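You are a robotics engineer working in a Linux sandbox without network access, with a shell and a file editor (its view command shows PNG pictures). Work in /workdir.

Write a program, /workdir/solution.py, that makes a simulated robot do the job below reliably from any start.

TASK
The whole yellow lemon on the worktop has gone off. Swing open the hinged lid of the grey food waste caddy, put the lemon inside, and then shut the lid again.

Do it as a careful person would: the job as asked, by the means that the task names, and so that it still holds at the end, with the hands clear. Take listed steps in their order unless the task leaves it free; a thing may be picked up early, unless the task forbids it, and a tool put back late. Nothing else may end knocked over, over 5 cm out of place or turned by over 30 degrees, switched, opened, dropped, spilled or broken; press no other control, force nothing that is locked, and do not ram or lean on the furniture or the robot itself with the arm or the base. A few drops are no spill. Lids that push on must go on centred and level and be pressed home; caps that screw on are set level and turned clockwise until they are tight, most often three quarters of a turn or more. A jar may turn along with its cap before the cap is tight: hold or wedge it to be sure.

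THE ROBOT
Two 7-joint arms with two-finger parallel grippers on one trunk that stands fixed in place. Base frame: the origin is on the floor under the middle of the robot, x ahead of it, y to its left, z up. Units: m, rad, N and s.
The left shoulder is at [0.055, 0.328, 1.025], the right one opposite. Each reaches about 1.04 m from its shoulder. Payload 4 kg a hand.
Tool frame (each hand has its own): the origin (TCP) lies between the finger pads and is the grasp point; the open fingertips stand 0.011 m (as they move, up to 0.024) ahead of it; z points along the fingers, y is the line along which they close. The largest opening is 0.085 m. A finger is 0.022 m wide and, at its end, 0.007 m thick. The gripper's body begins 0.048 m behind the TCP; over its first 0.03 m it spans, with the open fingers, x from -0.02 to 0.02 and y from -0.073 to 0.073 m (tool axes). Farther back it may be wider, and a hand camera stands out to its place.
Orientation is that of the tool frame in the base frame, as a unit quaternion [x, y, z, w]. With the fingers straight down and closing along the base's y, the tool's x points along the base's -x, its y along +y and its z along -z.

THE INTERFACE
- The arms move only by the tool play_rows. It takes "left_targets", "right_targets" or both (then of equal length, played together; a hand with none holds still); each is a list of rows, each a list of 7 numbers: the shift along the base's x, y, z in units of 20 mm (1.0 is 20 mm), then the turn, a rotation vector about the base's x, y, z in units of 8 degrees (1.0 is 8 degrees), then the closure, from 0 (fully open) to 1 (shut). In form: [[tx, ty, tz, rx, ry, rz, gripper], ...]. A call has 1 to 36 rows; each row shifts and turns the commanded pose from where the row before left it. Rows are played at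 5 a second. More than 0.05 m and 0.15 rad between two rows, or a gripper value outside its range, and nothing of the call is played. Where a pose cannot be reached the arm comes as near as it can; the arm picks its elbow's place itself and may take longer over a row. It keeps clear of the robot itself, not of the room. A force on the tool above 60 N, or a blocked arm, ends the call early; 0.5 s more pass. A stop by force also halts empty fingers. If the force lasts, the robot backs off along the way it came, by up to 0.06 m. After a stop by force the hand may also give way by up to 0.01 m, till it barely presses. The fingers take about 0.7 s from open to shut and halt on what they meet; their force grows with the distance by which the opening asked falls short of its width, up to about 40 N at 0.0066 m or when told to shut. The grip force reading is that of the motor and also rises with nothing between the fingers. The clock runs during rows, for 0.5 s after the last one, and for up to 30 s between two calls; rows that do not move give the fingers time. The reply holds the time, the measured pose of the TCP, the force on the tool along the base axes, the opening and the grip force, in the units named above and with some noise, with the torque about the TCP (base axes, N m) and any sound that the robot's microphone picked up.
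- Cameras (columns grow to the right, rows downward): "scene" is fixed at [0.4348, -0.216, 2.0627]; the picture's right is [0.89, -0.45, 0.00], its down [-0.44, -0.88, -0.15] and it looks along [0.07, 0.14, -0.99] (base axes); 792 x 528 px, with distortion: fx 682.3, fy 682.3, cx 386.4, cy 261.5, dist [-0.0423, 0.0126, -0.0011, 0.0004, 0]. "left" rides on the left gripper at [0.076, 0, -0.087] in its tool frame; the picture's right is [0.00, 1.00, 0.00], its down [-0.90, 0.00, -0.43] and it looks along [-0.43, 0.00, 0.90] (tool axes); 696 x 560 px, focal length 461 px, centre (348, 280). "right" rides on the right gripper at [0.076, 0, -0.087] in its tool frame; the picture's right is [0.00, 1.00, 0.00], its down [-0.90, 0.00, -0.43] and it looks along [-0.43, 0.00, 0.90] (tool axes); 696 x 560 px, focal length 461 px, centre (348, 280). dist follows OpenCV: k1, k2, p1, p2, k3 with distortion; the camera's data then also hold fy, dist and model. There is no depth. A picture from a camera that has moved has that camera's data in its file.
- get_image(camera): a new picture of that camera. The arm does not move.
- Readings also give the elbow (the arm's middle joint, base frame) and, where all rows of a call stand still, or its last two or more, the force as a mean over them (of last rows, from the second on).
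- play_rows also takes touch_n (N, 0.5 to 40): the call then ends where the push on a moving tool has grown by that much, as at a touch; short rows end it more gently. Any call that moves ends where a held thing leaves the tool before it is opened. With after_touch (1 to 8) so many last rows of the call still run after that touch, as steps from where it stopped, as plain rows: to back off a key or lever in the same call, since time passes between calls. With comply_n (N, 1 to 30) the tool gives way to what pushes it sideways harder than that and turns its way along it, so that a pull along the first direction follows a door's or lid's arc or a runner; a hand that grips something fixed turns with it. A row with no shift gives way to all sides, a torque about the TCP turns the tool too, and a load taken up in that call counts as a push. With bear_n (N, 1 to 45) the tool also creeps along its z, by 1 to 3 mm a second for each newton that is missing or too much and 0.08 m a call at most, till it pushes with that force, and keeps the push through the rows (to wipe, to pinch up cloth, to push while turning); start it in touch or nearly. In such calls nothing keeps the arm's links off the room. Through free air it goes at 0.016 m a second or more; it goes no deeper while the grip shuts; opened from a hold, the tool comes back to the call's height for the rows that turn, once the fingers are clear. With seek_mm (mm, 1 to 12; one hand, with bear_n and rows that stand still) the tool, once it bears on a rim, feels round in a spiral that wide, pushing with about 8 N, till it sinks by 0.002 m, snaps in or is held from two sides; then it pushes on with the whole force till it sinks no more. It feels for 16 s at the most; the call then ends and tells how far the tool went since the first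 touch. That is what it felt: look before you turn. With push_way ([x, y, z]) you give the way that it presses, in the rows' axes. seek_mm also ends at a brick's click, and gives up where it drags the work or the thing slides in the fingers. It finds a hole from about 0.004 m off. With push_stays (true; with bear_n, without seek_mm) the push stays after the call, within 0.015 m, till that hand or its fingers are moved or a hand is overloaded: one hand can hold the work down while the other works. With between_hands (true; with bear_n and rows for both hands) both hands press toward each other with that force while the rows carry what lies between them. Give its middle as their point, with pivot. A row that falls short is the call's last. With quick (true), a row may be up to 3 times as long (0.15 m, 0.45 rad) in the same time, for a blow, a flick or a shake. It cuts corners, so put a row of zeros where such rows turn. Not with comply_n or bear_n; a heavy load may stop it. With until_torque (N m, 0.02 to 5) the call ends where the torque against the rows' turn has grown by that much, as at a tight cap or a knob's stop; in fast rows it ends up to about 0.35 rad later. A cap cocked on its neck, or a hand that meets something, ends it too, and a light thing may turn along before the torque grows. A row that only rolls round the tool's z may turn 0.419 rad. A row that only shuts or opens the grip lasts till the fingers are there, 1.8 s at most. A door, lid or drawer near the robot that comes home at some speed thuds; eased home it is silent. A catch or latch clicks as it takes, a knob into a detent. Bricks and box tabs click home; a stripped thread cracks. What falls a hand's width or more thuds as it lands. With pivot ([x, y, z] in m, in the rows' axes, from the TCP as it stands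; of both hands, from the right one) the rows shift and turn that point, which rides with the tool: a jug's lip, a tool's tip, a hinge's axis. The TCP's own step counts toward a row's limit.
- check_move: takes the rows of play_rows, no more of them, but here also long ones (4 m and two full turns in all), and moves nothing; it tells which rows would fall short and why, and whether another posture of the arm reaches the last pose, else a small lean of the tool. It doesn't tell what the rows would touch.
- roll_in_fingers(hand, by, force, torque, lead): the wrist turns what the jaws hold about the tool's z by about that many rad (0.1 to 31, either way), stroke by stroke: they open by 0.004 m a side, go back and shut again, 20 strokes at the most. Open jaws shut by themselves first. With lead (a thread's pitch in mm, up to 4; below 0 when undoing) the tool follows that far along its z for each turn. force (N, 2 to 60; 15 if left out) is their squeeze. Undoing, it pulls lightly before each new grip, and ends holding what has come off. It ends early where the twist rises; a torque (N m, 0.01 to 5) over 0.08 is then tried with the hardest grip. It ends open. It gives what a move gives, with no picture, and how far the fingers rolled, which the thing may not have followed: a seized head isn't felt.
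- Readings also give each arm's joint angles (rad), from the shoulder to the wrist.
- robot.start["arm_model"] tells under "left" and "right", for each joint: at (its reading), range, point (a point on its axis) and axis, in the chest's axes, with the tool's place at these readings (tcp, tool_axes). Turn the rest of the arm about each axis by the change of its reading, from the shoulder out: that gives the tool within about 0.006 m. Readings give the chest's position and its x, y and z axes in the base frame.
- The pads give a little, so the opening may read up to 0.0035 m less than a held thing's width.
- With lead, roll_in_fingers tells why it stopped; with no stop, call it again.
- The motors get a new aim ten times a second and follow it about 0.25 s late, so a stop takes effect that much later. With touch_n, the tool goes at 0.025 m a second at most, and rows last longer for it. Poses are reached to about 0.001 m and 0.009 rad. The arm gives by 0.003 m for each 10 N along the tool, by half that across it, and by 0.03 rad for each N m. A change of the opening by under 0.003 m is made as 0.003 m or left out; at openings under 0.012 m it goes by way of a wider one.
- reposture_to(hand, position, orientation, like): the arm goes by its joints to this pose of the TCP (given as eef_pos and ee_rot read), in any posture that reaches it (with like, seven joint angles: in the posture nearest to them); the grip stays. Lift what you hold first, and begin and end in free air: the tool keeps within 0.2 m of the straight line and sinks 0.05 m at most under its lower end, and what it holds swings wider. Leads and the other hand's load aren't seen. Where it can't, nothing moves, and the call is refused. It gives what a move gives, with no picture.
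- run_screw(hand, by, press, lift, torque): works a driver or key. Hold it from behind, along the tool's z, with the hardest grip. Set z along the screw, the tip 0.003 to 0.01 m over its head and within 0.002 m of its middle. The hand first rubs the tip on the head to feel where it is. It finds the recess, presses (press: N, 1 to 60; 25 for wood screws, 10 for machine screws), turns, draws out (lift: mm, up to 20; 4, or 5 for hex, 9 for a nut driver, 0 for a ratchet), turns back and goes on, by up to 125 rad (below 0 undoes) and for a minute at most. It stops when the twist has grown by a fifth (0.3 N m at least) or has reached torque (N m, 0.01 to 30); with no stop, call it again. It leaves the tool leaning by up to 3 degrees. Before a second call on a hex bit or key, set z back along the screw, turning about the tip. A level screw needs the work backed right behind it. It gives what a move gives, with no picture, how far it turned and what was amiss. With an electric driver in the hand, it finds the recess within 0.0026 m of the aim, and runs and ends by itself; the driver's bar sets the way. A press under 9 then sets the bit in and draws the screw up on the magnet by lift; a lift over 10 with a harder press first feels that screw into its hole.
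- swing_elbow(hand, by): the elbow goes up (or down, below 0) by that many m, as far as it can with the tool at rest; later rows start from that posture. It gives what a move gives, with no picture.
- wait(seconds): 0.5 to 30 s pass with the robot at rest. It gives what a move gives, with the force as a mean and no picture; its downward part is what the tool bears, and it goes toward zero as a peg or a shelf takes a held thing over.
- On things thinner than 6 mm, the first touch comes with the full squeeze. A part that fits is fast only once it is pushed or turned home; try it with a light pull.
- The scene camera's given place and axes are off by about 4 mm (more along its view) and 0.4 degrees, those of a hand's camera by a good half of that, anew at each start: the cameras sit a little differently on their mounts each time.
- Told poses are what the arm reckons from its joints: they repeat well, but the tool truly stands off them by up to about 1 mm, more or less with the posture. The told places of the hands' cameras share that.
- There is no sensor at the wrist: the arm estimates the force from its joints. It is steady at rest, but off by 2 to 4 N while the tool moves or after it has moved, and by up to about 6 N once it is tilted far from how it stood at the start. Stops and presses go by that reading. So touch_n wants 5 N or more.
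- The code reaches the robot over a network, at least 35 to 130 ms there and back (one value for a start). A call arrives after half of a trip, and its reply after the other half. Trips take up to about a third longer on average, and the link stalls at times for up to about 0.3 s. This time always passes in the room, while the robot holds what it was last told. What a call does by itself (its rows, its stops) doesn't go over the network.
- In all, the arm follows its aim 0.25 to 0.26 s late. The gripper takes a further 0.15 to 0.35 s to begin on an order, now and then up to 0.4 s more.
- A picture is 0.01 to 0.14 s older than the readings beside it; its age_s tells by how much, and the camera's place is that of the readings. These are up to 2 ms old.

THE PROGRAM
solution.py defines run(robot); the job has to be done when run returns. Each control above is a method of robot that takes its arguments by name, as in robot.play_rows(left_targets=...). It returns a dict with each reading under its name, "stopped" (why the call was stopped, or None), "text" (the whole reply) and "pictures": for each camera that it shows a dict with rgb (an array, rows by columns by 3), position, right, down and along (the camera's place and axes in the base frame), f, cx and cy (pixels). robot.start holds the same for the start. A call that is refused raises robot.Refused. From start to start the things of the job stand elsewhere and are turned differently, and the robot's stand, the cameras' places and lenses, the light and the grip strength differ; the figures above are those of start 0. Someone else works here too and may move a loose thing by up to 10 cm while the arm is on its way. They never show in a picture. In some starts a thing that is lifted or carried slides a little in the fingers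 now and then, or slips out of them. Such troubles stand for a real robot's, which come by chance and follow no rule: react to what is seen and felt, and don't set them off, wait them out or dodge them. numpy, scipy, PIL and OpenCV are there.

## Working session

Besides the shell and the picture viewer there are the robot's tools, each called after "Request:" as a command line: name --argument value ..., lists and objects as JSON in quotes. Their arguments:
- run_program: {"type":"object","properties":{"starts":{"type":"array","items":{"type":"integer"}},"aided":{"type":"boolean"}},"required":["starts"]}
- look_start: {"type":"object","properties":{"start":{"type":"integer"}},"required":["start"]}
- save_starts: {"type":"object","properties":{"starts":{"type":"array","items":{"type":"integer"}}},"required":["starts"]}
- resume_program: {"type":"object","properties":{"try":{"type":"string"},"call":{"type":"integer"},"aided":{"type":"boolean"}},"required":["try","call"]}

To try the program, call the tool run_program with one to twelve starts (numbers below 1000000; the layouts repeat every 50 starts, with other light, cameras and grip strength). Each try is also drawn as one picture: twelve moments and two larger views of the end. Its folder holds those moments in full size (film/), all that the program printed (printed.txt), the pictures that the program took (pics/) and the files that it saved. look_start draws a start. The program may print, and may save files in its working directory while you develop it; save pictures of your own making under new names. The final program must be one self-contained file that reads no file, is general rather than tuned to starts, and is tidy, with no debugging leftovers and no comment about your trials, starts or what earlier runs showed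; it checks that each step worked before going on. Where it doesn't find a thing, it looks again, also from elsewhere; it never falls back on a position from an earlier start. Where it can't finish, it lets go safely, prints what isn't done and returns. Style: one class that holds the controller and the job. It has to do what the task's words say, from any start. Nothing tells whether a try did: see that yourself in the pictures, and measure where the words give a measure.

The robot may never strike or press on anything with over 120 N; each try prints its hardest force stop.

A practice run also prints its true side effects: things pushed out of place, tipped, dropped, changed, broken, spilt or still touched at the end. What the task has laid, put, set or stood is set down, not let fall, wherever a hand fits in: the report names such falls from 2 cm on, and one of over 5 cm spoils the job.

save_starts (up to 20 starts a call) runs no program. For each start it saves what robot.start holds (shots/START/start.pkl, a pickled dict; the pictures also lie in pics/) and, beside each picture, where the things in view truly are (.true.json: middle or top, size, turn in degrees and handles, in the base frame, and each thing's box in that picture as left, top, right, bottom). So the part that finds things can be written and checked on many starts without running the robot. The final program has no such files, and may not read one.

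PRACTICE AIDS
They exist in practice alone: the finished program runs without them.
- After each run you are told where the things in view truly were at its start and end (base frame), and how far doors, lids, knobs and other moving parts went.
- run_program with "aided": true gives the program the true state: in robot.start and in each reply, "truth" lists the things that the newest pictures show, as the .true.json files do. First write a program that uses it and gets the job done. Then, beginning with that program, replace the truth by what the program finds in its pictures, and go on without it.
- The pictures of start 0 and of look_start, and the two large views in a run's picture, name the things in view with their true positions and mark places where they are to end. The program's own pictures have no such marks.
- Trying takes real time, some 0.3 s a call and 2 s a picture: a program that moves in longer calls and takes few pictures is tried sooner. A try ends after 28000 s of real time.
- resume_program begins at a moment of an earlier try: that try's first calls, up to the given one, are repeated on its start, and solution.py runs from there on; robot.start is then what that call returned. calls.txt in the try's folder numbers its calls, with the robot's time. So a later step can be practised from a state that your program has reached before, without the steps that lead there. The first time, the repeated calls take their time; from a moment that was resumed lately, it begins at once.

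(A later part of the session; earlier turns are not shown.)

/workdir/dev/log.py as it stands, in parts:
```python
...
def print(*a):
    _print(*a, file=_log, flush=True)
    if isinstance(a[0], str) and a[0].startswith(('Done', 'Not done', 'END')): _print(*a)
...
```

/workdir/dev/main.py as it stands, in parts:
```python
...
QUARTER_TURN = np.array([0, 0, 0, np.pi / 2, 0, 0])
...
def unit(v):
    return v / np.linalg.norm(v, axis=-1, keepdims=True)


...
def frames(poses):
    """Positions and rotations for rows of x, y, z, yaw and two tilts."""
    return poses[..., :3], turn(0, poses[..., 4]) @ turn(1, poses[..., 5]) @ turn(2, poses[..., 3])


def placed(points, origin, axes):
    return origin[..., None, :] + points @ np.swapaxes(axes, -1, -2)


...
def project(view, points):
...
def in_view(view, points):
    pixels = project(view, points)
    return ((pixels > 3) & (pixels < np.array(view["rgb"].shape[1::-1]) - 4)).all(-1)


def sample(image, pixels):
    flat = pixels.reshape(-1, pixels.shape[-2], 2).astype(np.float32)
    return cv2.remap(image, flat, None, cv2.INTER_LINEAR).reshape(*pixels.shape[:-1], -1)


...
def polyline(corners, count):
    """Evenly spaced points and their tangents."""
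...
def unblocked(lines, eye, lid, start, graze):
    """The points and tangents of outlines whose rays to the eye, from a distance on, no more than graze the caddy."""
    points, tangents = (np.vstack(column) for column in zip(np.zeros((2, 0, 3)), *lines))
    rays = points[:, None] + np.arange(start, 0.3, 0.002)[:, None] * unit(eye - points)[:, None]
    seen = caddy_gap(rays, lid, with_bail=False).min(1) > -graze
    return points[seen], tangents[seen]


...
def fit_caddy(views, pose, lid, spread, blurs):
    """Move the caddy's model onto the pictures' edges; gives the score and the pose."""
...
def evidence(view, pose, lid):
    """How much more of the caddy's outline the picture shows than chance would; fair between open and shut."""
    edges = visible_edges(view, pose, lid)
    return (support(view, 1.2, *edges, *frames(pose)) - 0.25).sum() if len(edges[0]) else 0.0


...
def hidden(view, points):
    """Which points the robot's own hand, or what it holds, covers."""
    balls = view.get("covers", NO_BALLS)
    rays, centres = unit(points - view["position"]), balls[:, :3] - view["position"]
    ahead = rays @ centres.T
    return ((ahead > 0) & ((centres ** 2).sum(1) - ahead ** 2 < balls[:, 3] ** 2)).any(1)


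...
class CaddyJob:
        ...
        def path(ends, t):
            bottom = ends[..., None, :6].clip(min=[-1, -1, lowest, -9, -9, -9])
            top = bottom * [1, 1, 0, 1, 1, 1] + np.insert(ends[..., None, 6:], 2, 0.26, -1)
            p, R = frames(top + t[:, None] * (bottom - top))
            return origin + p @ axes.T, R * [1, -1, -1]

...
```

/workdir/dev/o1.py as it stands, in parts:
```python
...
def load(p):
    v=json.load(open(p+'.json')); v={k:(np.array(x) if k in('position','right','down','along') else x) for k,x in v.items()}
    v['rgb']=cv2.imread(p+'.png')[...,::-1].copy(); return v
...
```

```bash
cd /workdir && sed -n 800,1122p dev/main.py
```

```text
                        reach = self.slack(hand, *self.stand_off(pinch, leans, ARC[end], distance), balls, ARC[end], 0.01)[:, 1]
                        costs[end] += 40 * (-reach).clip(min=0)
                    q = joints_for(hand, p, R)
                    # A rolled pinch creeps along the pads when it pivots on the tab.
                    pivoting = 2 * (leans - leans[:, None]) ** 2 + 0.3 * abs(roll) * np.abs(leans - leans[:, None])
                    total, trail = costs[0], []
                    for k in range(1, len(ARC)):
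                        ways = total[:, None] + ((q[k] - q[k - 1][:, None]) ** 2).sum(-1) + pivoting
                        trail.append(ways.argmin(0))
                        total = ways.min(0) + costs[k]
                    picks = [total.argmin()]
                    for before in reversed(trail):
                        picks.append(before[picks[-1]])
                    plans.append((total.min() + 0.05 * abs(roll), hand, pinch, leans[picks[::-1]]))
        return sorted(plans, key=lambda plan: plan[0])

    def plan_grasp(self, hand, centre, heading, like=None):
        """The cost and pose of the best grip round the lemon's waist; if given, close to an earlier one."""
        balls, limits = hand_balls(0.08), np.array([0.3, 0.95, 0.2])

        def rotation(angles, yaw):
            return turn(2, yaw + angles[..., 0]) @ turn(1, angles[..., 1]) @ turn(0, np.pi + angles[..., 2])

        def cost(angles, yaw):
            R = rotation(angles, yaw)[:, None]
            p = centre + 0.003 * UP + np.array([0, 0, 0.05])[:, None] * UP - np.array([0, 0.05, 0])[:, None] * R[..., 2]
            slack = self.slack(hand, p, R, balls[balls[:, 2] < -0.02], self.lid, 0.015)
            camera_below = (-R[:, 0, 2, 0]).clip(min=0)
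            return penalty(slack).mean(1) + 0.5 * ((angles / limits) ** 2 + 4 * (angles / limits) ** 8).sum(1) + 0.3 * camera_below

        yaws, start, spread = [heading, heading + np.pi], np.zeros(3), limits / 2
        if like is not None:
            former, *tilts = Rotation.from_matrix(like * [1, -1, -1]).as_euler("ZYX")
            yaws, start, spread = [max(yaws, key=lambda yaw: np.cos(yaw - former))], [0, *tilts], [0.1, 0.06, 0.05]
        options = [(*minimise(lambda angles: cost(angles, yaw), start, spread, 6), yaw) for yaw in yaws]
        angles, value, yaw = min(options, key=lambda option: option[1])
        return value, centre + 0.003 * UP, rotation(angles, yaw)

    def plan_descent(self, hand, load):
        """The cost and poses of the best way from above the caddy down to its floor, or as deep as the arm gets."""
        origin, axes = frames(self.caddy)
        balls = np.vstack([hand_balls(0.07), load])
        lowest = CADDY_FLOOR + LEMON_REACH + 0.01

        def path(ends, t):
            bottom = ends[..., None, :6].clip(min=[-1, -1, lowest, -9, -9, -9])
            top = bottom * [1, 1, 0, 1, 1, 1] + np.insert(ends[..., None, 6:], 2, 0.26, -1)
            p, R = frames(top + t[:, None] * (bottom - top))
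            return origin + p @ axes.T, R * [1, -1, -1]

        def cost(ends, t=np.linspace(0, 1, 12)):
            p, R = path(ends, t)
            costs = penalty(self.slack(hand, p, R, balls, OPEN, 0.012))
            inside = outside(ends[:, 0], ends[:, 1], 0.05, 0.06, 0.02).clip(min=0)
            short = ends[:, 2] - lowest
            return (costs.mean(1) + costs.max(1) + 60 * np.abs(short) + 240 * (short - 0.02).clip(min=0) + 1000 * inside
                    + (ends[:, 4:6] ** 2).sum(1) + (ends[:, 8:] ** 2).sum(1))

        seeds = np.zeros((3000, 11))
        seeds[:, :6] = RANDOM.uniform([-0.05, -0.06, lowest, -np.pi, -0.65, -0.65], [0.05, 0.06, 0.14, np.pi, 0.65, 0.65], (3000, 6))
        seeds = seeds[np.argsort(cost(seeds, np.ones(1)))[:150]]
        spread = [0.01, 0.01, 0.015, 0.2, 0.1, 0.1, 0.03, 0.03, 0.1, 0.1, 0.1]
        results = []
        for _ in range(3):
            seeds = seeds[np.argsort(cost(seeds))]
            results.append(minimise(cost, seeds[0], spread, 16, 120))
            seeds = np.vstack([seeds[np.cos(seeds[:, 3] - seeds[0, 3]) < 0.8], seeds[-1]])
        ends, value = min(results, key=lambda result: result[1])
        return value, *path(ends, np.linspace(0, 1, 12))

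    def appraise(self, hand, lemon):
        """What it costs a hand to fetch the lemon, to carry it over the caddy and to take it down inside."""
        grasp, p, R = self.plan_grasp(hand, *lemon)
        load = self.lemon_balls(R, lemon[1])
        descent, ps, Rs = self.plan_descent(hand, load)
        fetch = self.plan_route(hand, self.parking(hand), self.ease(hand, p - 0.11 * R[:, 2], R), NO_BALLS)[0]
        carry = self.plan_route(hand, joints_for(hand, p + 0.05 * UP, R), (ps[0], Rs[0]), load)[0]
        return grasp + fetch, carry, descent

    def plan_relay(self, hand, p, R, heading):
        """The cost and pose of the best place between a gripped lemon and the caddy to lay it down for the other arm."""
        (other,), balls, options = set(SIDE) - {hand}, hand_balls(FULL_OPENING, with_fingertips=False), []
        for share in (0.0, 0.15, 0.3, 0.45, 0.6):
            spot = p + share * (self.caddy[:3] - p) * [1, 1, 0]
            for twist in np.linspace(-1.5, 1.5, 7):
                turned, lemon = turn(2, twist) @ R, (spot - 0.003 * UP, heading + twist)
                stops = spot + np.array([0 * UP, 0.07 * UP, -0.1 * turned[:, 2]])
                laying = penalty(self.slack(hand, stops, turned, balls, self.lid, 0.03)).max() + 0.1 * abs(twist)
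                options.append((laying + self.plan_grasp(other, *lemon)[0], laying, spot, turned, lemon))
        _, laying, spot, turned, lemon = min(options, key=lambda option: option[0])
        carry = self.plan_route(hand, joints_for(hand, p + 0.05 * UP, R), (spot + 0.07 * UP, turned), self.lemon_balls(R, heading))[0]
        return carry + laying + sum(self.appraise(other, lemon)), spot, turned

    def choose_hand(self, lemon):
        """The hand that fetches the lemon, and whether it has to pass it on to the other."""
        costs = {hand: self.appraise(hand, lemon) for hand in SIDE}
        ways = [(sum(costs[hand]), hand, False) for hand in SIDE]
        for hand in SIDE:
            if costs[hand][0] + RELAY_COST < min(ways)[0]:
                relay = self.plan_relay(hand, *self.plan_grasp(hand, *lemon)[1:], lemon[1])[0]
                ways.append((costs[hand][0] + RELAY_COST + relay, hand, True))
        return min(ways)[1:]

    # ------------------------------------------------------------ the lid

    def reach_tab(self, hand, pinch, lean, press):
        """Bring the open fingers to the lid's rim on both sides of the tab, looking on the way."""
        if not self.travel(hand, *self.viewpoint(hand, *self.stand_off(pinch, lean, self.lid, 0.1))):
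            return False
        views = [self.look(hand)]
        if self.survey(views[0]) > 0.045 or not self.travel(hand, *self.ease(hand, *self.stand_off(pinch, lean, self.lid, 0.09))):
            return False
        views.append(self.look(hand))
        if not self.confirm(views):
            return False
        for share in (1 / 3, 1 / 2, 1):
            self.follow(hand, *between(self.aim[hand], self.stand_off(pinch, lean, self.lid, 0.03), share), step=0.01)
            if not self.confirm(views + [self.look(hand)]):
                return False
        # Closing fingers also advance, so most of their closing is done before they touch.
        self.opening[hand] = TAB_WIDTH + 0.008
        return (self.follow(hand, *self.stand_off(pinch, lean, self.lid, 0.0), step=0.005, touch_n=15)
                and self.confirm(views + [self.look(hand)])
                and self.follow(hand, *self.tab_pose(pinch, lean, self.lid, seat(pinch, lean) - press), step=0.002))

    def holds_tab(self, hand):
        return abs(self.width(hand) - TAB_WIDTH) < 0.0025 and self.state[hand + "_grasp_force"] > 3

    def tab_path(self, pinch, leans, arc):
        """Tool poses that carry the pinched tab along the arc, ending firmly shut or just short of the open stop."""
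        p, R = self.tab_pose(pinch, leans[0], arc[0], np.array([seat(pinch, leans[0]), 0.0]))
        seated = (p[0] - p[1]) @ R
        angles = np.interp(arc, ARC, ARC - np.radians(np.r_[0.6, np.zeros(len(ARC) - 2), 1.5]))
        # The upright lid is kept in slight tension: pushed down, it would tip the caddy backward.
        p, R = self.tab_pose(pinch, leans, angles, np.interp(angles, [0, 1.45, OPEN], [0, 0.0012, 0.0007]))
        return p + R @ seated, R

    def swing_once(self, plan, goal, press):
        """Pinch the tab and carry it along the lid's arc; tells whether the lid is then seen at its goal."""
        _, hand, pinch, leans = plan
        arc, leans = (ARC, leans) if goal else (ARC[::-1], leans[::-1])
        held = self.reach_tab(hand, pinch, leans[0], press)
        if held:
            self.grip(hand, TAB_WIDTH - 0.0045)
            held = self.holds_tab(hand)
        if held:
            p, R = self.tab_path(pinch, leans, arc)
            held = self.follow(hand, p[1:-1], R[1:-1], step=0.01)
        if held:
            shift = 0.0 if goal else self.draw_back(hand)
            held = self.follow(hand, p[-1] + shift, R[-1], step=0.001) and self.holds_tab(hand)
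        if held:
            self.lid = goal
        self.back_off(hand)
        before, axes = frames(self.caddy)
        seen = held and self.travel(hand, *self.viewpoint(hand, *self.aim[hand])) and self.survey(self.look(hand)) < 0.045
        if seen and goal:
            self.dragged += (before - self.caddy[:3]) @ axes[:, 0]
        return seen

    def draw_back(self, hand):
        """By its nearly shut lid, draw the light caddy back as far as the opening dragged it; gives the shift."""
        p, R = self.aim[hand]
        if self.dragged > 0.004:
            self.follow(hand, p + min(self.dragged, 0.03) * turn(2, self.caddy[3])[:, 0], R, step=0.003)
        shift, self.dragged = self.aim[hand][0] - p, 0.0
        self.caddy = self.caddy + np.r_[shift[:2], np.zeros(4)]
        return shift

    def back_off(self, hand):
        """Open the fingers and take them away from the tab: outward from the hinge, then backward."""
        self.grip(hand, FULL_OPENING)
        (p, R), (origin, axes) = self.aim[hand], frames(self.caddy)
        outward = unit((p - origin) @ axes * [1, 0, 1] - HINGE) @ axes.T
        self.follow(hand, [p + 0.008 * outward, p + 0.008 * outward - 0.03 * R[:, 2]], [R, R], step=0.006)
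        self.follow(hand, *self.ease(hand, p + 0.008 * outward - 0.08 * R[:, 2], R), step=0.015)

    def swing_lid(self, goal):
        for attempt in range(8):
            if self.lid == goal:
                return
            plans = self.plan_swings()
            plans = [plan for plan in plans if plan[0] < plans[0][0] + 6]
            # The open lid would give way to the fingers, so only the shut one is pressed.
            press = (0.0012 if goal else -0.0005) + 0.0005 * (attempt % 3)
            swung = self.swing_once(plans[attempt // 2 % len(plans)], goal, press)
            if not (swung and goal):
                self.find_caddy()
        if self.lid != goal:
            raise RuntimeError("the lid's tab can't be held")

    # ------------------------------------------------------------ the lemon

    def lemon_balls(self, R, heading):
        """The lemon in the frame of a tool that has just gripped it."""
        along = turn(2, heading)[:, 0] @ R
        return np.array([[*(k * along - 0.003 * UP @ R), radius] for k, radius in ((-0.022, 0.021), (0, 0.03), (0.022, 0.021))])

    def holds_lemon(self, hand):
        if self.opening[hand] == 0 and self.width(hand) > 0.035:
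            return True
        self.load[hand] = NO_BALLS
        return False

    def pick_lemon(self, hand, lemon):
        cost, p, R = self.plan_grasp(hand, *lemon)
        for distance in (0.11, 0.06):
            if cost > HOPELESS_COST or not self.travel(hand, *self.ease(hand, p - distance * R[:, 2], R)):
                return False
            expected, lemon = lemon, self.spot_lemon(self.look(hand), lemon)
            if lemon is None or np.linalg.norm(lemon[0] - expected[0]) > distance / 4 or abs(np.sin(lemon[1] - expected[1])) > 0.5:
                return False
            _, p, R = self.plan_grasp(hand, *lemon, like=R)
        self.follow(hand, p - 0.05 * R[:, 2], R, step=0.01)
        if self.follow(hand, p, R, step=0.005, touch_n=15):
            self.grip(hand, 0.0)
        if not self.holds_lemon(hand):
            self.grip(hand, FULL_OPENING)
            self.follow(hand, p - 0.08 * R[:, 2], R, step=0.015)
            return False
        self.load[hand], self.picked_at = self.lemon_balls(R, lemon[1]), (p, R)
        self.follow(hand, p + 0.05 * UP, R, step=0.01)
        return self.holds_lemon(hand)

    def clearance(self, hand, floor):
        """How high the held lemon hangs over a level."""
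        load = self.load[hand]
        return (placed(load[:, :3], *self.aim[hand])[:, 2] - load[:, 3]).min() - floor

    def set_down(self, hand, floor, opening):
        """Lower the held lemon onto what lies under it, as far as the arm fits, and let go unless it still hangs high."""
        p, R = self.aim[hand]
        lower = p - np.linspace(0.001, max(self.clearance(hand, floor), 0.001), 20)[:, None] * UP
        fits = self.slack(hand, lower[1:], R, hand_balls(opening), self.lid, 0.03)[:, 0] > -0.25
        self.follow(hand, lower[fits.cumprod().sum()], R, step=0.004, touch_n=10)
        if self.clearance(hand, floor) < 0.045:
            self.load[hand] = NO_BALLS
            self.grip(hand, opening)

    def lay_down(self, hand, p, R):
        """Lay the held lemon on the worktop at a pose like the one that picked it up; it stays held unless it gets there."""
        if self.travel(hand, *self.ease(hand, p + 0.07 * UP, R)):
            self.follow(hand, p + 0.01 * UP, R, step=0.005, touch_n=15)
        if self.holds_lemon(hand) and np.linalg.norm(self.pose(hand)[0] - p) < 0.03:
            self.set_down(hand, WORKTOP, FULL_OPENING)
            self.follow(hand, self.aim[hand][0] - 0.1 * R[:, 2], R, step=0.015)

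    def put_in(self, hand):
        """Take the held lemon down to the caddy's floor; tells whether it is seen to lie there."""
        for _ in range(3):
            _, p, R = self.plan_descent(hand, self.load[hand])
            if not self.travel(hand, p[0], R[0]):
                return False
            before, view = self.caddy, self.look(hand)
            if not self.holds_lemon(hand):
                return self.sees_lemon_inside(view)
            off = self.survey(view)
            if off > 0.04:
                return False
            if off > 0.008:
                continue
            p += self.caddy[:3] - before[:3]
            self.follow(hand, p, R, step=0.005, touch_n=15)
            reached = np.linalg.norm(p - self.aim[hand][0], axis=1).argmin()
            floor = self.caddy[2] + CADDY_FLOOR
            if self.holds_lemon(hand) and self.clearance(hand, floor) < 0.08:
                self.set_down(hand, floor, 0.072)
            self.follow(hand, p[reached::-1], R[reached::-1], step=0.012)
            if not self.holds_lemon(hand):
                self.grip(hand, FULL_OPENING)
                return self.sees_lemon_inside(self.look(hand))
        return False

    def bin_lemon(self):
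        for _ in range(7):
            lemon = self.find_lemon()
            if lemon is None:
                return
            hand, passes_on = self.choose_hand(lemon)
            if self.pick_lemon(hand, lemon):
                if passes_on:
                    self.lay_down(hand, *self.plan_relay(hand, *self.picked_at, lemon[1])[1:])
                elif self.put_in(hand):
                    return
            self.let_go()
            self.find_caddy()
            if self.holds_lemon(hand):
                if self.lid == OPEN and self.put_in(hand):
                    return
                break
            self.swing_lid(OPEN)
        raise RuntimeError("the lemon can't be brought into the caddy")

    # ------------------------------------------------------------ the job

    def let_go(self):
        """Open both hands; a held lemon is first laid back where it was, and is never let fall."""
        for hand in SIDE:
            if self.holds_lemon(hand):
                self.lay_down(hand, *self.picked_at)
            if self.opening[hand] != FULL_OPENING and not self.holds_lemon(hand):
                self.grip(hand, FULL_OPENING)

    def run(self):
        steps = [("open the lid", lambda: self.swing_lid(OPEN)), ("put the lemon inside", self.bin_lemon),
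                 ("shut the lid", lambda: self.swing_lid(0.0))]
        try:
            for hand in SIDE:
                self.unfold(hand, WORKTOP + 0.32, rest_joints(hand))
            self.find_caddy()
            while steps:
                steps[0][1]()
                steps.pop(0)
            print("Done: the lemon lies in the caddy and the lid is shut.")
        except (RuntimeError, self.robot.Refused) as trouble:
            print(f"Not done: {', '.join(name for name, _ in steps)} ({trouble}).")
            self.let_go()
        for hand in SIDE:
            self.rest(hand)


def run(robot):
    CaddyJob(robot).run()
```

```bash
cd /workdir && cat dev/o1.py; echo ------; cat dev/o2.py; echo ------; cat dev/log.py; ls runs | tail -30; ls runs/056_start365/pics | head -50; ls shots | head -80
```

```text
import sys,json,numpy as np
sys.path.insert(0,'dev'); from main import *
np.set_printoptions(precision=3,suppress=True,linewidth=200)
def load(p):
    v=json.load(open(p+'.json')); v={k:(np.array(x) if k in('position','right','down','along') else x) for k,x in v.items()}
    v['rgb']=cv2.imread(p+'.png')[...,::-1].copy(); return v
if __name__=='__main__':
    d='runs/056_start365/pics/'
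    v=load(d+'007_scene')
    fits=[(v,fit_caddy([v],r,l,.008,(3,1.5,.8))[1],l) for r,l in caddy_guesses(v,None)]
    for f in sorted(fits,key=lambda f:-evidence(*f))[:6]: print('%.1f'%evidence(*f),f[1],f[2])
    T=np.array([.555,-.264,.9,np.radians(22-90),0,0]); ims=[]
    for n in ('007_scene','010_right','012_right','023_right','025_right','049_right','096_left','099_left'):
        v=load(d+n); o=[]
        for P in (T,T+2*QUARTER_TURN):
            p=fit_caddy([v],P,0,.006,(3,1.5,.8))[1]; o.append('%.1f (%d) %s'%(evidence(v,p,0),len(visible_edges(v,p,0)[0]),p[[0,1,3]]))
            if n in('007_scene','010_right','049_right'):
                im=v['rgb'][...,::-1].copy(); k=1; off=0
                if 'scene' in n: im=cv2.resize(im[140:280,400:574],None,fx=4,fy=4,interpolation=cv2.INTER_CUBIC); k=4; off=np.array([400,140])-.375
                e=visible_edges(v,p,0); s=support(v,1.2,*e,*frames(p))
                for q,x in zip(project(v,placed(e[0],*frames(p))),s): cv2.circle(im,tuple(int(a) for a in (q-off)*k),2,(0,int(255*min(1,2*x)),int(255*(1-min(1,2*x)))),-1)
                ims.append(im)
        print(n,*o)
    cv2.imwrite('dev/z.png',cv2.resize(np.vstack([np.hstack(ims[0::2]),np.hstack(ims[1::2])]),None,fx=.85,fy=.85))
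------
import sys; sys.path.insert(0,'dev'); from o1 import *
d='runs/056_start365/pics/'
V=[load(d+n) for n in ('010_right','012_right','023_right','025_right','027_right')]
T=np.array([.555,-.264,.9,np.radians(22-90),0,0])
p=fit_caddy(V,T,0,.003,(3,1.5,.8))[1]; print(p)
ims=[]
for v in (V[1],V[4],load(d+'049_right'),load(d+'096_left')):
    q=fit_caddy([v],p,0,.003,(3,1.5,.8))[1]
    im=v['rgb'][...,::-1].copy(); im=(255*(im/255.)**.6).astype(np.uint8)
    bail=np.array([(0,0.115,0.164),(-0.116,0.115,0.152),(-0.127,0.104,0.152)]); pts,_=polyline(np.vstack([bail,bail[::-1]*[1,-1,1]]),100)
    for dz,c in ((0,(0,255,255)),(.006,(0,0,255)),(-.006,(255,0,0))):
        for u in project(v,placed(pts+dz*UP,*frames(q))): cv2.circle(im,tuple(int(a) for a in u),1,c,-1)
    ims.append(im)
cv2.imwrite('dev/z.png',np.vstack([np.hstack(ims[:2]),np.hstack(ims[2:])]))
------


import pickle, time as _time
np.set_printoptions(precision=3, suppress=True, linewidth=200)
_print = print
_log = open('log.txt', 'w')
def print(*a):
    _print(*a, file=_log, flush=True)
    if isinstance(a[0], str) and a[0].startswith(('Done', 'Not done', 'END')): _print(*a)
class Logged(CaddyJob):
    truth = {}
    views = []
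    def t(s): return '%5.1f' % s.state['time_s']
    def true_caddy(s):
        c, l = s.truth.get('food waste caddy'), s.truth.get('food waste caddy lid')
        return None if not (c and l) else (np.array(c['centre']), np.radians(c['yaw'] - 90), l['now'], np.array(l['handles'][0]))
    def err(s):
        t = s.true_caddy()
        if t is None or s.caddy is None: return ''
        o, A = frames(s.caddy); L = A @ turn(1, -s.lid)
        return 'true %s lid %.0f xy err %s tab err(u,s,n) %s' % (t[0][:2], t[2], np.round((o - t[0])[:2] * 1000), np.round((o + A @ HINGE + L @ [.1965, 0, .004] - t[3]) @ L * 1000, 1))
    def look(s, camera):
        v = super().look(camera)
        for t in s.state.get('truth') or []: s.truth[t['name']] = t
        s.views.append(dict(view=dict(v), camera=camera, caddy=s.caddy, lid=s.lid, truth=dict(s.truth), why=__import__('inspect').stack()[1].function, t=s.state['time_s']))
        s.last = v
        return v
    def note(s, hand, reply):
        aim = s.aim[hand]; ok = super().note(hand, reply)
        if not ok or np.linalg.norm(s.pose(hand)[0] - aim[0]) > .003: print(s.t(), '  !!' if not ok else '  ..', hand, reply['stopped'], [(k, reply[k]) for k in reply if not k.startswith(('left_', 'right_', 'chest', 'time', 'text', 'pict', 'truth', 'stopped'))], s.state[hand + '_wrist_force'], (s.pose(hand)[0] - aim[0]) * 1000, '%.3f' % Rotation.from_matrix(s.pose(hand)[1] @ aim[1].T).magnitude(), s.state[hand + '_joint angles'])
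        for l in reply['text'].split('\n'):
            if 'sound' in l or 'thud' in l or 'heard' in l: print(s.t(), '  ##', l)
        return ok
    def survey(s, view):
        r = super().survey(view)
        print(s.t(), 'survey %.4f score %.2f' % (r, fit_caddy([s.last], s.caddy, s.lid, 0.0001, (1.2,))[0]), s.err()); return r
    def confirm(s, views):
        r = super().confirm(views)
        print(s.t(), 'confirm', r, 'score %.2f' % fit_caddy(views[-1:], s.caddy, s.lid, 0.0005, (1.2,))[0], s.err()); return r
    def find_caddy(s):
        super().find_caddy(); print(s.t(), 'find_caddy', s.caddy, '%.0f' % np.degrees(s.lid), s.err())
    def sees_lemon_inside(s, view):
        r = super().sees_lemon_inside(view); print(s.t(), 'inside', r, s.truth.get('lemon', {}).get('centre')); return r
    def spot_lemon(s, view, e=None):
        r = super().spot_lemon(view, e); t = s.truth.get('lemon')
        print(s.t(), 'lemon', r and (r[0], round(float(r[1]), 2)), t and t['centre'], '' if r else yellow_blobs(view, .929)); return r
    def grip(s, hand, o):
        super().grip(hand, o)
        if o < .08: print(s.t(), 'grip', hand, '%.4f' % o, s.width(hand), s.state[hand + '_grasp_force'], s.state[hand + '_wrist_force'])
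    def raise_elbow(s, hand):
        e = lambda: np.linalg.norm(elbow_at(hand, joints_for(hand, *s.aim[hand])) - s.state[hand + '_elbow']); a = e()
        super().raise_elbow(hand)
        print(s.t(), 'at', hand, s.pose(hand)[0], 'elbow off %.3f -> %.3f' % (a, e()), np.round(s.state[hand + '_joint angles'], 2))
    def swing_once(s, plan, goal, press):
        print(s.t(), 'SWING %.1f' % plan[0], plan[1], np.array(plan[2]), np.degrees(plan[3][::4])); r = super().swing_once(plan, goal, press); print(s.t(), 'swing', r); return r
    def pick_lemon(s, hand, lemon):
        r = super().pick_lemon(hand, lemon); print(s.t(), 'PICK', hand, r, s.width(hand)); return r
    def put_in(s, hand):
        r = super().put_in(hand); print(s.t(), 'PUT', hand, r, s.truth.get('lemon', {}).get('centre'), s.err()); return r
    def back_off(s, hand):
        print(s.t(), 'back_off', s.width(hand), s.state[hand + '_wrist_force'], s.state[hand + '_joint angles']); super().back_off(hand)
    def choose_hand(s, lemon):
        r = super().choose_hand(lemon); print(s.t(), 'CHOOSE', r); return r
    def plan_relay(s, hand, p, R, h):
        r = super().plan_relay(hand, p, R, h); print(s.t(), 'HANDOVER plan', hand, '%.1f' % r[0], r[1]); return r
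    def lay_down(s, hand, p, R):
        super().lay_down(hand, p, R); print(s.t(), 'LAY', hand, p, s.width(hand))
    def appraise(s, hand, lemon):
        r = super().appraise(hand, lemon); print(s.t(), 'appraise', hand, lemon[0], np.array(r)); return r
    def plan_route(s, hand, first, goal, load):
        r = super().plan_route(hand, first, goal, load)
        if __import__('inspect').stack()[1].function == 'sweep':
            print(s.t(), 'route', hand, '%.2f' % r[0], 'NO ROUTE !!' if r[1] is None else 'gap %.0f' % (50 * s.slack(hand, r[1], r[2], s.balls(hand), s.lid, .05)[:, 0].min()))
        return r
    def set_down(s, hand, floor, o):
        a = s.pose(hand)[0]; super().set_down(hand, floor, o); print(s.t(), 'set_down', a, s.pose(hand)[0], 'tilt %.0f' % np.degrees(np.arccos(min(1, -s.pose(hand)[1][2, 2]))))
def run(robot):
    j = Logged(robot); j.views = []; j.truth = {}
    try: j.run()
    finally:
        for v in j.views: v['view'].pop('gradients', None)
        pickle.dump(j.views, open('views.pkl', 'wb'))
        print('END', j.t(), 'cpu %.0f' % _time.process_time())
054_start18
054_start2
054_start20
054_start22
054_start26
054_start27
054_start47
054_start7
054_start73
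054_start84
054_start96
054_start97
055_start16
055_start2
055_start21
055_start30
055_start31
055_start38
056_start359
056_start364
056_start365
056_start371
056_start380
056_start381
056_start382
056_start383
056_start385
056_start386
056_start387
056_start389
000_left.json
000_left.png
000_right.json
000_right.png
000_scene.json
000_scene.png
007_scene.json
007_scene.png
010_right.json
010_right.png
012_right.json
012_right.png
020_scene.json
020_scene.png
023_right.json
023_right.png
025_right.json
025_right.png
027_right.json
027_right.png
030_right.json
030_right.png
032_right.json
032_right.png
034_right.json
034_right.png
045_scene.json
045_scene.png
049_right.json
049_right.png
051_right.json
051_right.png
054_right.json
054_right.png
056_right.json
056_right.png
058_right.json
058_right.png
060_right.json
060_right.png
070_scene.json
070_scene.png
073_right.json
073_right.png
075_right.json
075_right.png
077_right.json
077_right.png
079_right.json
079_right.png
0
1
10
11
12
13
14
15
16
17
18
19
2
20
21
22
23
24
25
26
27
28
29
3
30
31
32
33
34
35
36
37
38
39
4
40
41
42
43
44
45
46
47
48
49
5
6
7
8
9
```

```bash
cd /workdir && cat > dev/o3.py <<'EOF'
import sys; sys.path.insert(0,'dev'); from o1 import *
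d='runs/056_start365/pics/'
v=load(d+'007_scene')
im=v['rgb'][...,::-1]
a=cv2.resize(im[140:280,400:574],None,fx=4,fy=4,interpolation=cv2.INTER_CUBIC)
b=load(d+'010_right')['rgb'][...,::-1]
c=load(d+'023_right')['rgb'][...,::-1]
e=load(d+'096_left')['rgb'][...,::-1]
cv2.imwrite('dev/z.png',np.vstack([np.hstack([a,b]),np.hstack([c,e])]))
EOF
python dev/o3.py; cat runs/056_start365/printed.txt | tail -5; python - <<'EOF'
import pickle
L=pickle.load(open('/workdir/dev/layouts.pkl','rb'))
print(L[15]); print(len(L))
EOF
ls runs | wc -l; ls runs/*/pics/007_scene.png | wc -l; ls runs/*/views.pkl | wc -l
```

```text
Not done: open the lid, put the lemon inside, shut the lid (the lid's tab can't be held).
(array([ 0.555     , -0.264     ,  0.9       , -1.18269275,  0.        ,
        0.        ]), array([1., 0., 0.]), np.float64(0.4600000000000001), array([0.503, 0.32 , 0.928]), np.float64(-2.922923707715851))
50
272
249
154
```

View /workdir/dev/z.png

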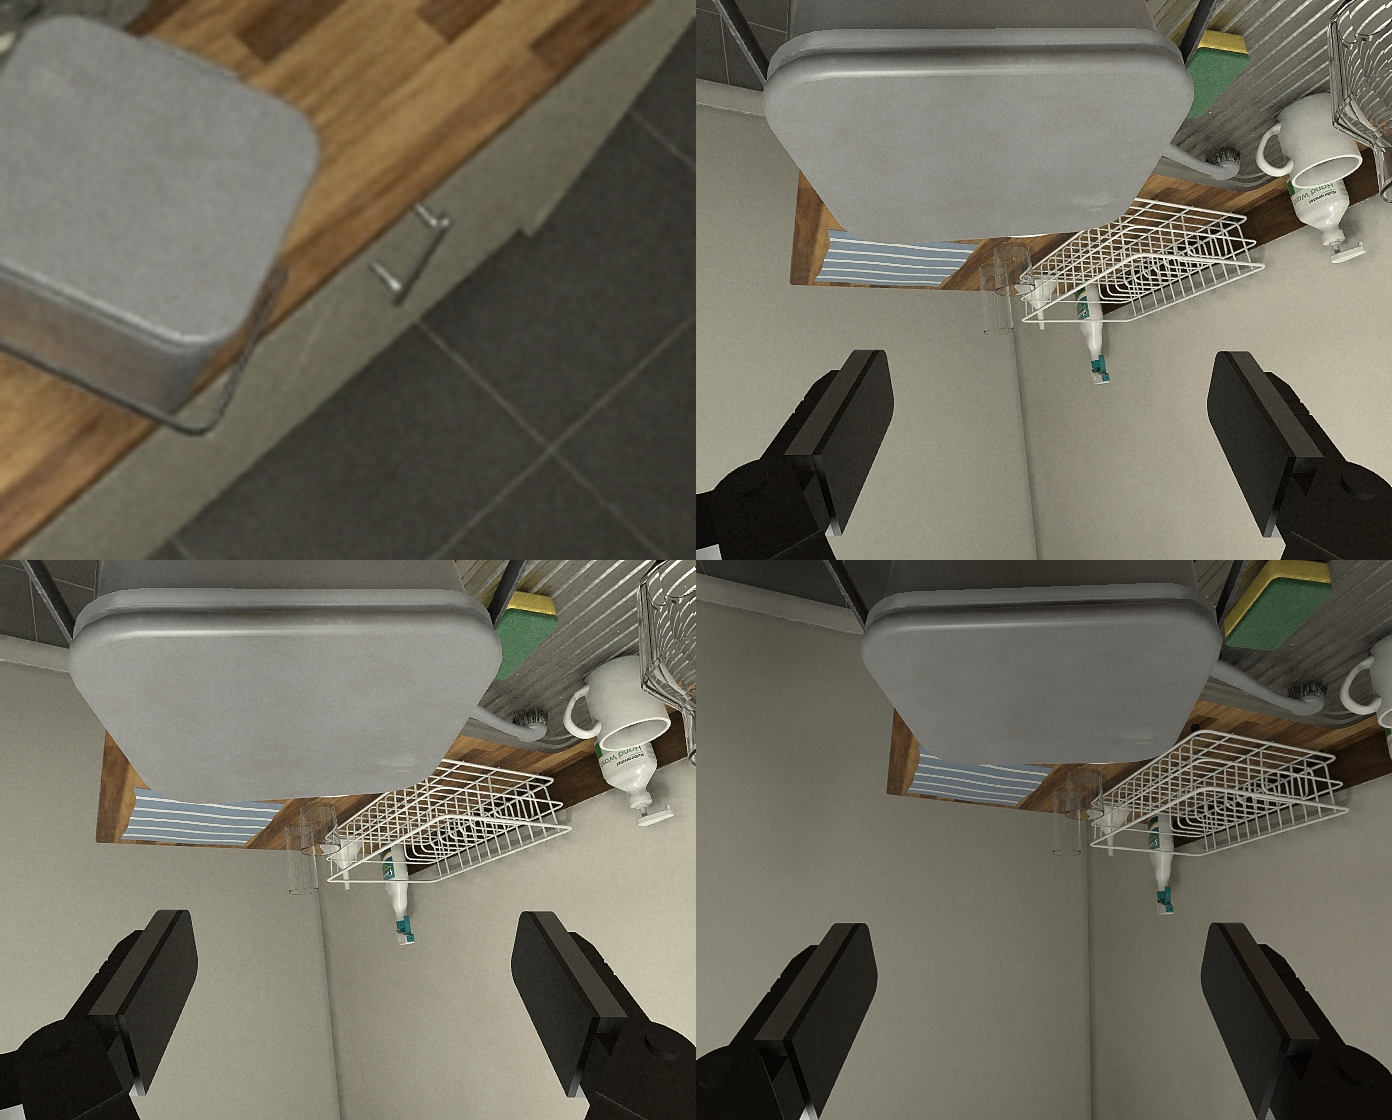

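```bash
cd /workdir && nproc && cat > dev/f1.py <<'EOF'
# collect fits for both orientations on stored pictures
import sys,glob,re,pickle,os; sys.path.insert(0,'dev'); from o1 import *
from multiprocessing import Pool
L=pickle.load(open('dev/layouts.pkl','rb'))
def one(p):
    s=int(re.search(r'start(\d+)',p).group(1)); v=load(p[:-4]); T=L[s%50][0]
    P=[fit_caddy([v],r,0,.008,(3,1.5,.8))[1] for r in (T,T+2*QUARTER_TURN)]
    e=[evidence(v,q,0) for q in P]
    return p,s,P,e
if __name__=='__main__':
    ps={}
    for d in sorted(glob.glob('runs/*')):
        c=sorted(glob.glob(d+'/pics/*_scene.png'))
        if len(c)>1: ps[int(re.search(r'start(\d+)',d).group(1))]=c[1]
    with Pool(os.cpu_count()) as P: R=P.map(one,list(ps.values()))
    pickle.dump(R,open('dev/f1.pkl','wb'))
    R.sort(key=lambda r:r[3][0]-r[3][1])
    print(len(R))
    for r in R[:25]: print(r[0],np.round(r[3],1))
EOF
OMP_NUM_THREADS=1 python dev/f1.py
```

```text
2
151
runs/053_start314/pics/062_scene.png [54.7 59.8]
runs/047_start49/pics/007_scene.png [76.1 80.4]
runs/056_start365/pics/007_scene.png [70.9 71. ]
runs/049_start309/pics/007_scene.png [73.3 71.1]
runs/054_start96/pics/007_scene.png [74.6 70.2]
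runs/035_start246/pics/007_scene.png [81.1 76.3]
runs/020_start19/pics/007_scene.png [72.2 66.8]
runs/033_start146/pics/007_scene.png [72.1 66.7]
runs/049_start305/pics/007_scene.png [71.  65.4]
runs/042_start67/pics/023_scene.png [31.3 25.3]
runs/056_start364/pics/007_scene.png [80.2 73.9]
runs/024_start4/pics/007_scene.png [61.9 55.5]
runs/038_start134/pics/007_scene.png [65.5 58.2]
runs/020_start15/pics/007_scene.png [83.4 75.4]
runs/049_start311/pics/007_scene.png [85.9 77.9]
runs/031_start99/pics/007_scene.png [67.  58.9]
runs/034_start196/pics/007_scene.png [84.9 76.5]
runs/043_start88/pics/024_scene.png [40.7 31.5]
runs/056_start359/pics/007_scene.png [73.4 63.4]
runs/016_start10/pics/007_scene.png [77.  66.7]
runs/048_start299/pics/007_scene.png [72.  61.5]
runs/020_start9/pics/007_scene.png [77.2 66.4]
runs/030_start41/pics/007_scene.png [75.1 64.1]
runs/050_start321/pics/007_scene.png [74.9 63.9]
runs/056_start383/pics/007_scene.png [76.3 65. ]
```

```bash
cd /workdir && cat > dev/f2.py <<'EOF'
import sys,pickle; sys.path.insert(0,'dev'); from o1 import *
BAIL=np.array([(0,0.116,0.16),(-0.116,0.116,0.152),(-0.127,0.105,0.151)]); BAIL=np.vstack([BAIL,BAIL[::-1]*[1,-1,1]])
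def strap(view,pose,lid=0.,mode='dark',side=.012,shifts=(-.003,0,.003),n=60):
    origin,axes=frames(pose); eye=(view['position']-origin)@axes
    p,t=unblocked([polyline(BAIL,n)],eye,lid,.008,.0015)
    across=unit(np.cross(t,eye-p))
    pts=placed(p+np.array([-side,side,*shifts])[:,None,None]*across,origin,axes)
    keep=in_view(view,pts).all(0)&~hidden(view,pts[3])
    if not keep.any(): return 0.,0
    c=np.sqrt(sample(cv2.GaussianBlur(view['rgb'].astype(np.float32),(0,0),.7),project(view,pts[:,keep]))/255)
    if mode=='dark':
        g=c.mean(-1); d=(g[:2].min(0)-g[2:].min(0)).clip(min=0)
    elif mode=='dot':
        d=np.sqrt(((c[0]-c[2:])*(c[1]-c[2:])).sum(-1).clip(min=0)).max(0)
    elif mode=='max':
        g=c.max(-1); d=(g[:2].min(0)-g[2:].min(0)).clip(min=0)
    return (d/(d+.05)).sum()/n, keep.sum()
if __name__=='__main__':
    R=pickle.load(open('dev/f1.pkl','rb')); R=[r for r in R if '007' in r[0].split('/')[-1]]
    V=[load(r[0][:-4]) for r in R]
    for mode in ('dark','max','dot'):
      for side in (.008,.012):
        for shifts in ((-.003,0,.003),(-.0015,0,.0015),(0,0,0)):
            S=np.array([[strap(v,q,0.,mode,side,shifts)[0] for q in r[2]] for v,r in zip(V,R)])
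            m=S[:,0]-S[:,1]; k=np.argsort(m)
            print(mode,side,shifts[2],'true min/med %.2f %.2f false med/max %.2f %.2f'%(S[:,0].min(),np.median(S[:,0]),np.median(S[:,1]),S[:,1].max()),m[k[:6]],[R[i][1] for i in k[:6]])
EOF
OMP_NUM_THREADS=1 python dev/f2.py
```

```text
dark 0.008 0.003 true min/med 0.13 0.43 false med/max 0.08 0.24 [0.052 0.053 0.057 0.088 0.101 0.107] [329, 15, 4, 21, 266, 305]
dark 0.008 0.0015 true min/med 0.07 0.38 false med/max 0.06 0.24 [-0.043 -0.03   0.02   0.024  0.034  0.037] [17, 266, 5, 4, 329, 305]
dark 0.008 0 true min/med 0.01 0.28 false med/max 0.05 0.20 [-0.078 -0.071 -0.041 -0.027 -0.024 -0.014] [266, 17, 42, 216, 5, 97]
dark 0.012 0.003 true min/med 0.14 0.41 false med/max 0.10 0.29 [0.004 0.016 0.033 0.052 0.07  0.073] [196, 15, 21, 101, 305, 315]
dark 0.012 0.0015 true min/med 0.06 0.38 false med/max 0.09 0.28 [-0.074 -0.047 -0.028 -0.001  0.004  0.008] [196, 266, 17, 305, 5, 21]
dark 0.012 0 true min/med 0.00 0.28 false med/max 0.07 0.25 [-0.15  -0.097 -0.088 -0.051 -0.05  -0.047] [196, 17, 266, 5, 42, 216]
max 0.008 0.003 true min/med 0.18 0.51 false med/max 0.08 0.25 [0.126 0.132 0.157 0.194 0.203 0.205] [329, 15, 266, 21, 216, 196]
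max 0.008 0.0015 true min/med 0.13 0.47 false med/max 0.07 0.24 [0.01  0.041 0.08  0.088 0.094 0.102] [17, 266, 216, 196, 47, 329]
max 0.008 0 true min/med 0.04 0.37 false med/max 0.05 0.20 [-0.048 -0.02   0.011  0.013  0.02   0.041] [17, 42, 97, 266, 216, 196]
max 0.012 0.003 true min/med 0.23 0.52 false med/max 0.10 0.30 [0.053 0.117 0.168 0.171 0.175 0.185] [196, 147, 15, 329, 216, 21]
max 0.012 0.0015 true min/med 0.14 0.48 false med/max 0.09 0.28 [0.    0.005 0.016 0.064 0.088 0.113] [266, 196, 17, 216, 247, 297]
max 0.012 0 true min/med 0.03 0.38 false med/max 0.07 0.24 [-0.09  -0.063 -0.033 -0.018 -0.006  0.03 ] [17, 196, 266, 42, 216, 97]
dot 0.008 0.003 true min/med 0.44 0.64 false med/max 0.22 0.47 [0.076 0.171 0.194 0.223 0.24  0.244] [196, 16, 125, 329, 21, 34]
dot 0.008 0.0015 true min/med 0.36 0.63 false med/max 0.19 0.47 [0.124 0.181 0.206 0.209 0.209 0.243] [196, 234, 125, 329, 16, 284]
dot 0.008 0 true min/med 0.24 0.54 false med/max 0.15 0.40 [0.08  0.142 0.17  0.183 0.199 0.2  ] [234, 16, 42, 196, 329, 284]
dot 0.012 0.003 true min/med 0.42 0.64 false med/max 0.28 0.57 [-0.056  0.014  0.11   0.121  0.131  0.144] [196, 147, 96, 246, 125, 16]
dot 0.012 0.0015 true min/med 0.34 0.62 false med/max 0.24 0.51 [-0.041  0.03   0.077  0.137  0.158  0.163] [196, 147, 125, 25, 34, 234]
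dot 0.012 0 true min/med 0.25 0.53 false med/max 0.19 0.47 [-0.166  0.037  0.061  0.065  0.082  0.091] [196, 147, 34, 96, 125, 234]
```

```bash
cd /workdir && cat > dev/f3.py <<'EOF'
# hand views with truth: fit both orientations
import sys,glob,re,pickle,os; sys.path.insert(0,'dev'); from o1 import *
from multiprocessing import Pool
def one(p):
    out=[]
    try: W=pickle.load(open(p,'rb'))
    except Exception: return out
    n=0
    for w in W:
        if w['camera']=='scene' or w.get('why') not in('reach_tab','swing_once') or w['lid']: continue
        c,l=w['truth'].get('food waste caddy'),w['truth'].get('food waste caddy lid')
        if not(c and l) or l['now']>2: continue
        T=np.array([*c['centre'][:2],.9,np.radians(c['yaw']-90),0,0]); v=dict(w['view'])
        if w['why']=='reach_tab':
            n+=1
            if n>1: continue
        P=[fit_caddy([v],r,0,.003,(2.5,1.2))[1] for r in (T,T+2*QUARTER_TURN)]
        e=[evidence(v,q,0) for q in P]; v.pop('gradients')
        out.append((p,w['t'],P,e,v))
    return out
if __name__=='__main__':
    ps=sorted(glob.glob('runs/*/views.pkl'))[-90:]
    with Pool(2) as P: R=sum(P.map(one,ps),[])
    pickle.dump(R,open('/tmp/f3.pkl','wb'))
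    R.sort(key=lambda r:r[3][0]-r[3][1]); print(len(R))
    for r in R[:15]: print(r[0],r[1],np.round(r[3],1))
EOF
OMP_NUM_THREADS=1 python dev/f3.py
```

```text
155
runs/055_start16/views.pkl 38.6 [40.1 43.5]
runs/055_start16/views.pkl 236.9 [33.1 34.3]
runs/055_start31/views.pkl 36.5 [32.3 33.5]
runs/055_start31/views.pkl 221.1 [35.7 36.7]
runs/054_start22/views.pkl 221.6 [51.  49.6]
runs/038_start184/views.pkl 181.5 [32.7 31.2]
runs/031_start134/views.pkl 36.6 [34.6 33. ]
runs/055_start30/views.pkl 36.4 [33.1 30.8]
runs/033_start134/views.pkl 36.8 [35.  32.4]
runs/038_start134/views.pkl 37.2 [35.  32.3]
runs/038_start134/views.pkl 186.8 [35.4 32.5]
runs/055_start21/views.pkl 325.3 [31.1 28. ]
runs/055_start30/views.pkl 178.9 [31.7 28.4]
runs/031_start89/views.pkl 177.2 [40.2 36.7]
runs/031_start88/views.pkl 159.8 [34.2 30.6]
```

```bash
cd /workdir && cat > dev/f4.py <<'EOF'
import sys,pickle; sys.path.insert(0,'dev'); from o1 import *
H=pickle.load(open('/tmp/f3.pkl','rb'))
# rectified look at the strap: for hand views, intensity across the strap as a function of the place along it
BAIL=np.array([(0,0.116,0.16),(-0.116,0.116,0.152),(-0.127,0.105,0.151)]); BAIL=np.vstack([BAIL,BAIL[::-1]*[1,-1,1]])
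ims=[]
R=pickle.load(open('dev/f1.pkl','rb')); S={r[1]:r for r in R}
items=[(load(S[s][0][:-4]),S[s][2][0]) for s in (17,266,216,196,42,97,329,15)]+[(h[4],h[2][0]) for h in H[::9]]
for v,pose in items:
    origin,axes=frames(pose); eye=(v['position']-origin)@axes
    p,t=polyline(BAIL,680); across=unit(np.cross(t,eye-p))
    pts=placed(p+np.linspace(-.02,.02,81)[:,None,None]*across,origin,axes)
    im=sample(v['rgb'],project(v,pts))[...,::-1].copy(); im=(255*(im/255.)**.6).astype(np.uint8)
    im[40,::4]=(0,0,255); im[0]=255; ims.append(im)
n=len(ims)//2
cv2.imwrite('dev/z.png',np.hstack([np.vstack(ims[:n]),np.vstack(ims[n:2*n])]))
EOF
OMP_NUM_THREADS=1 python dev/f4.py
```

```text
(no output)
```

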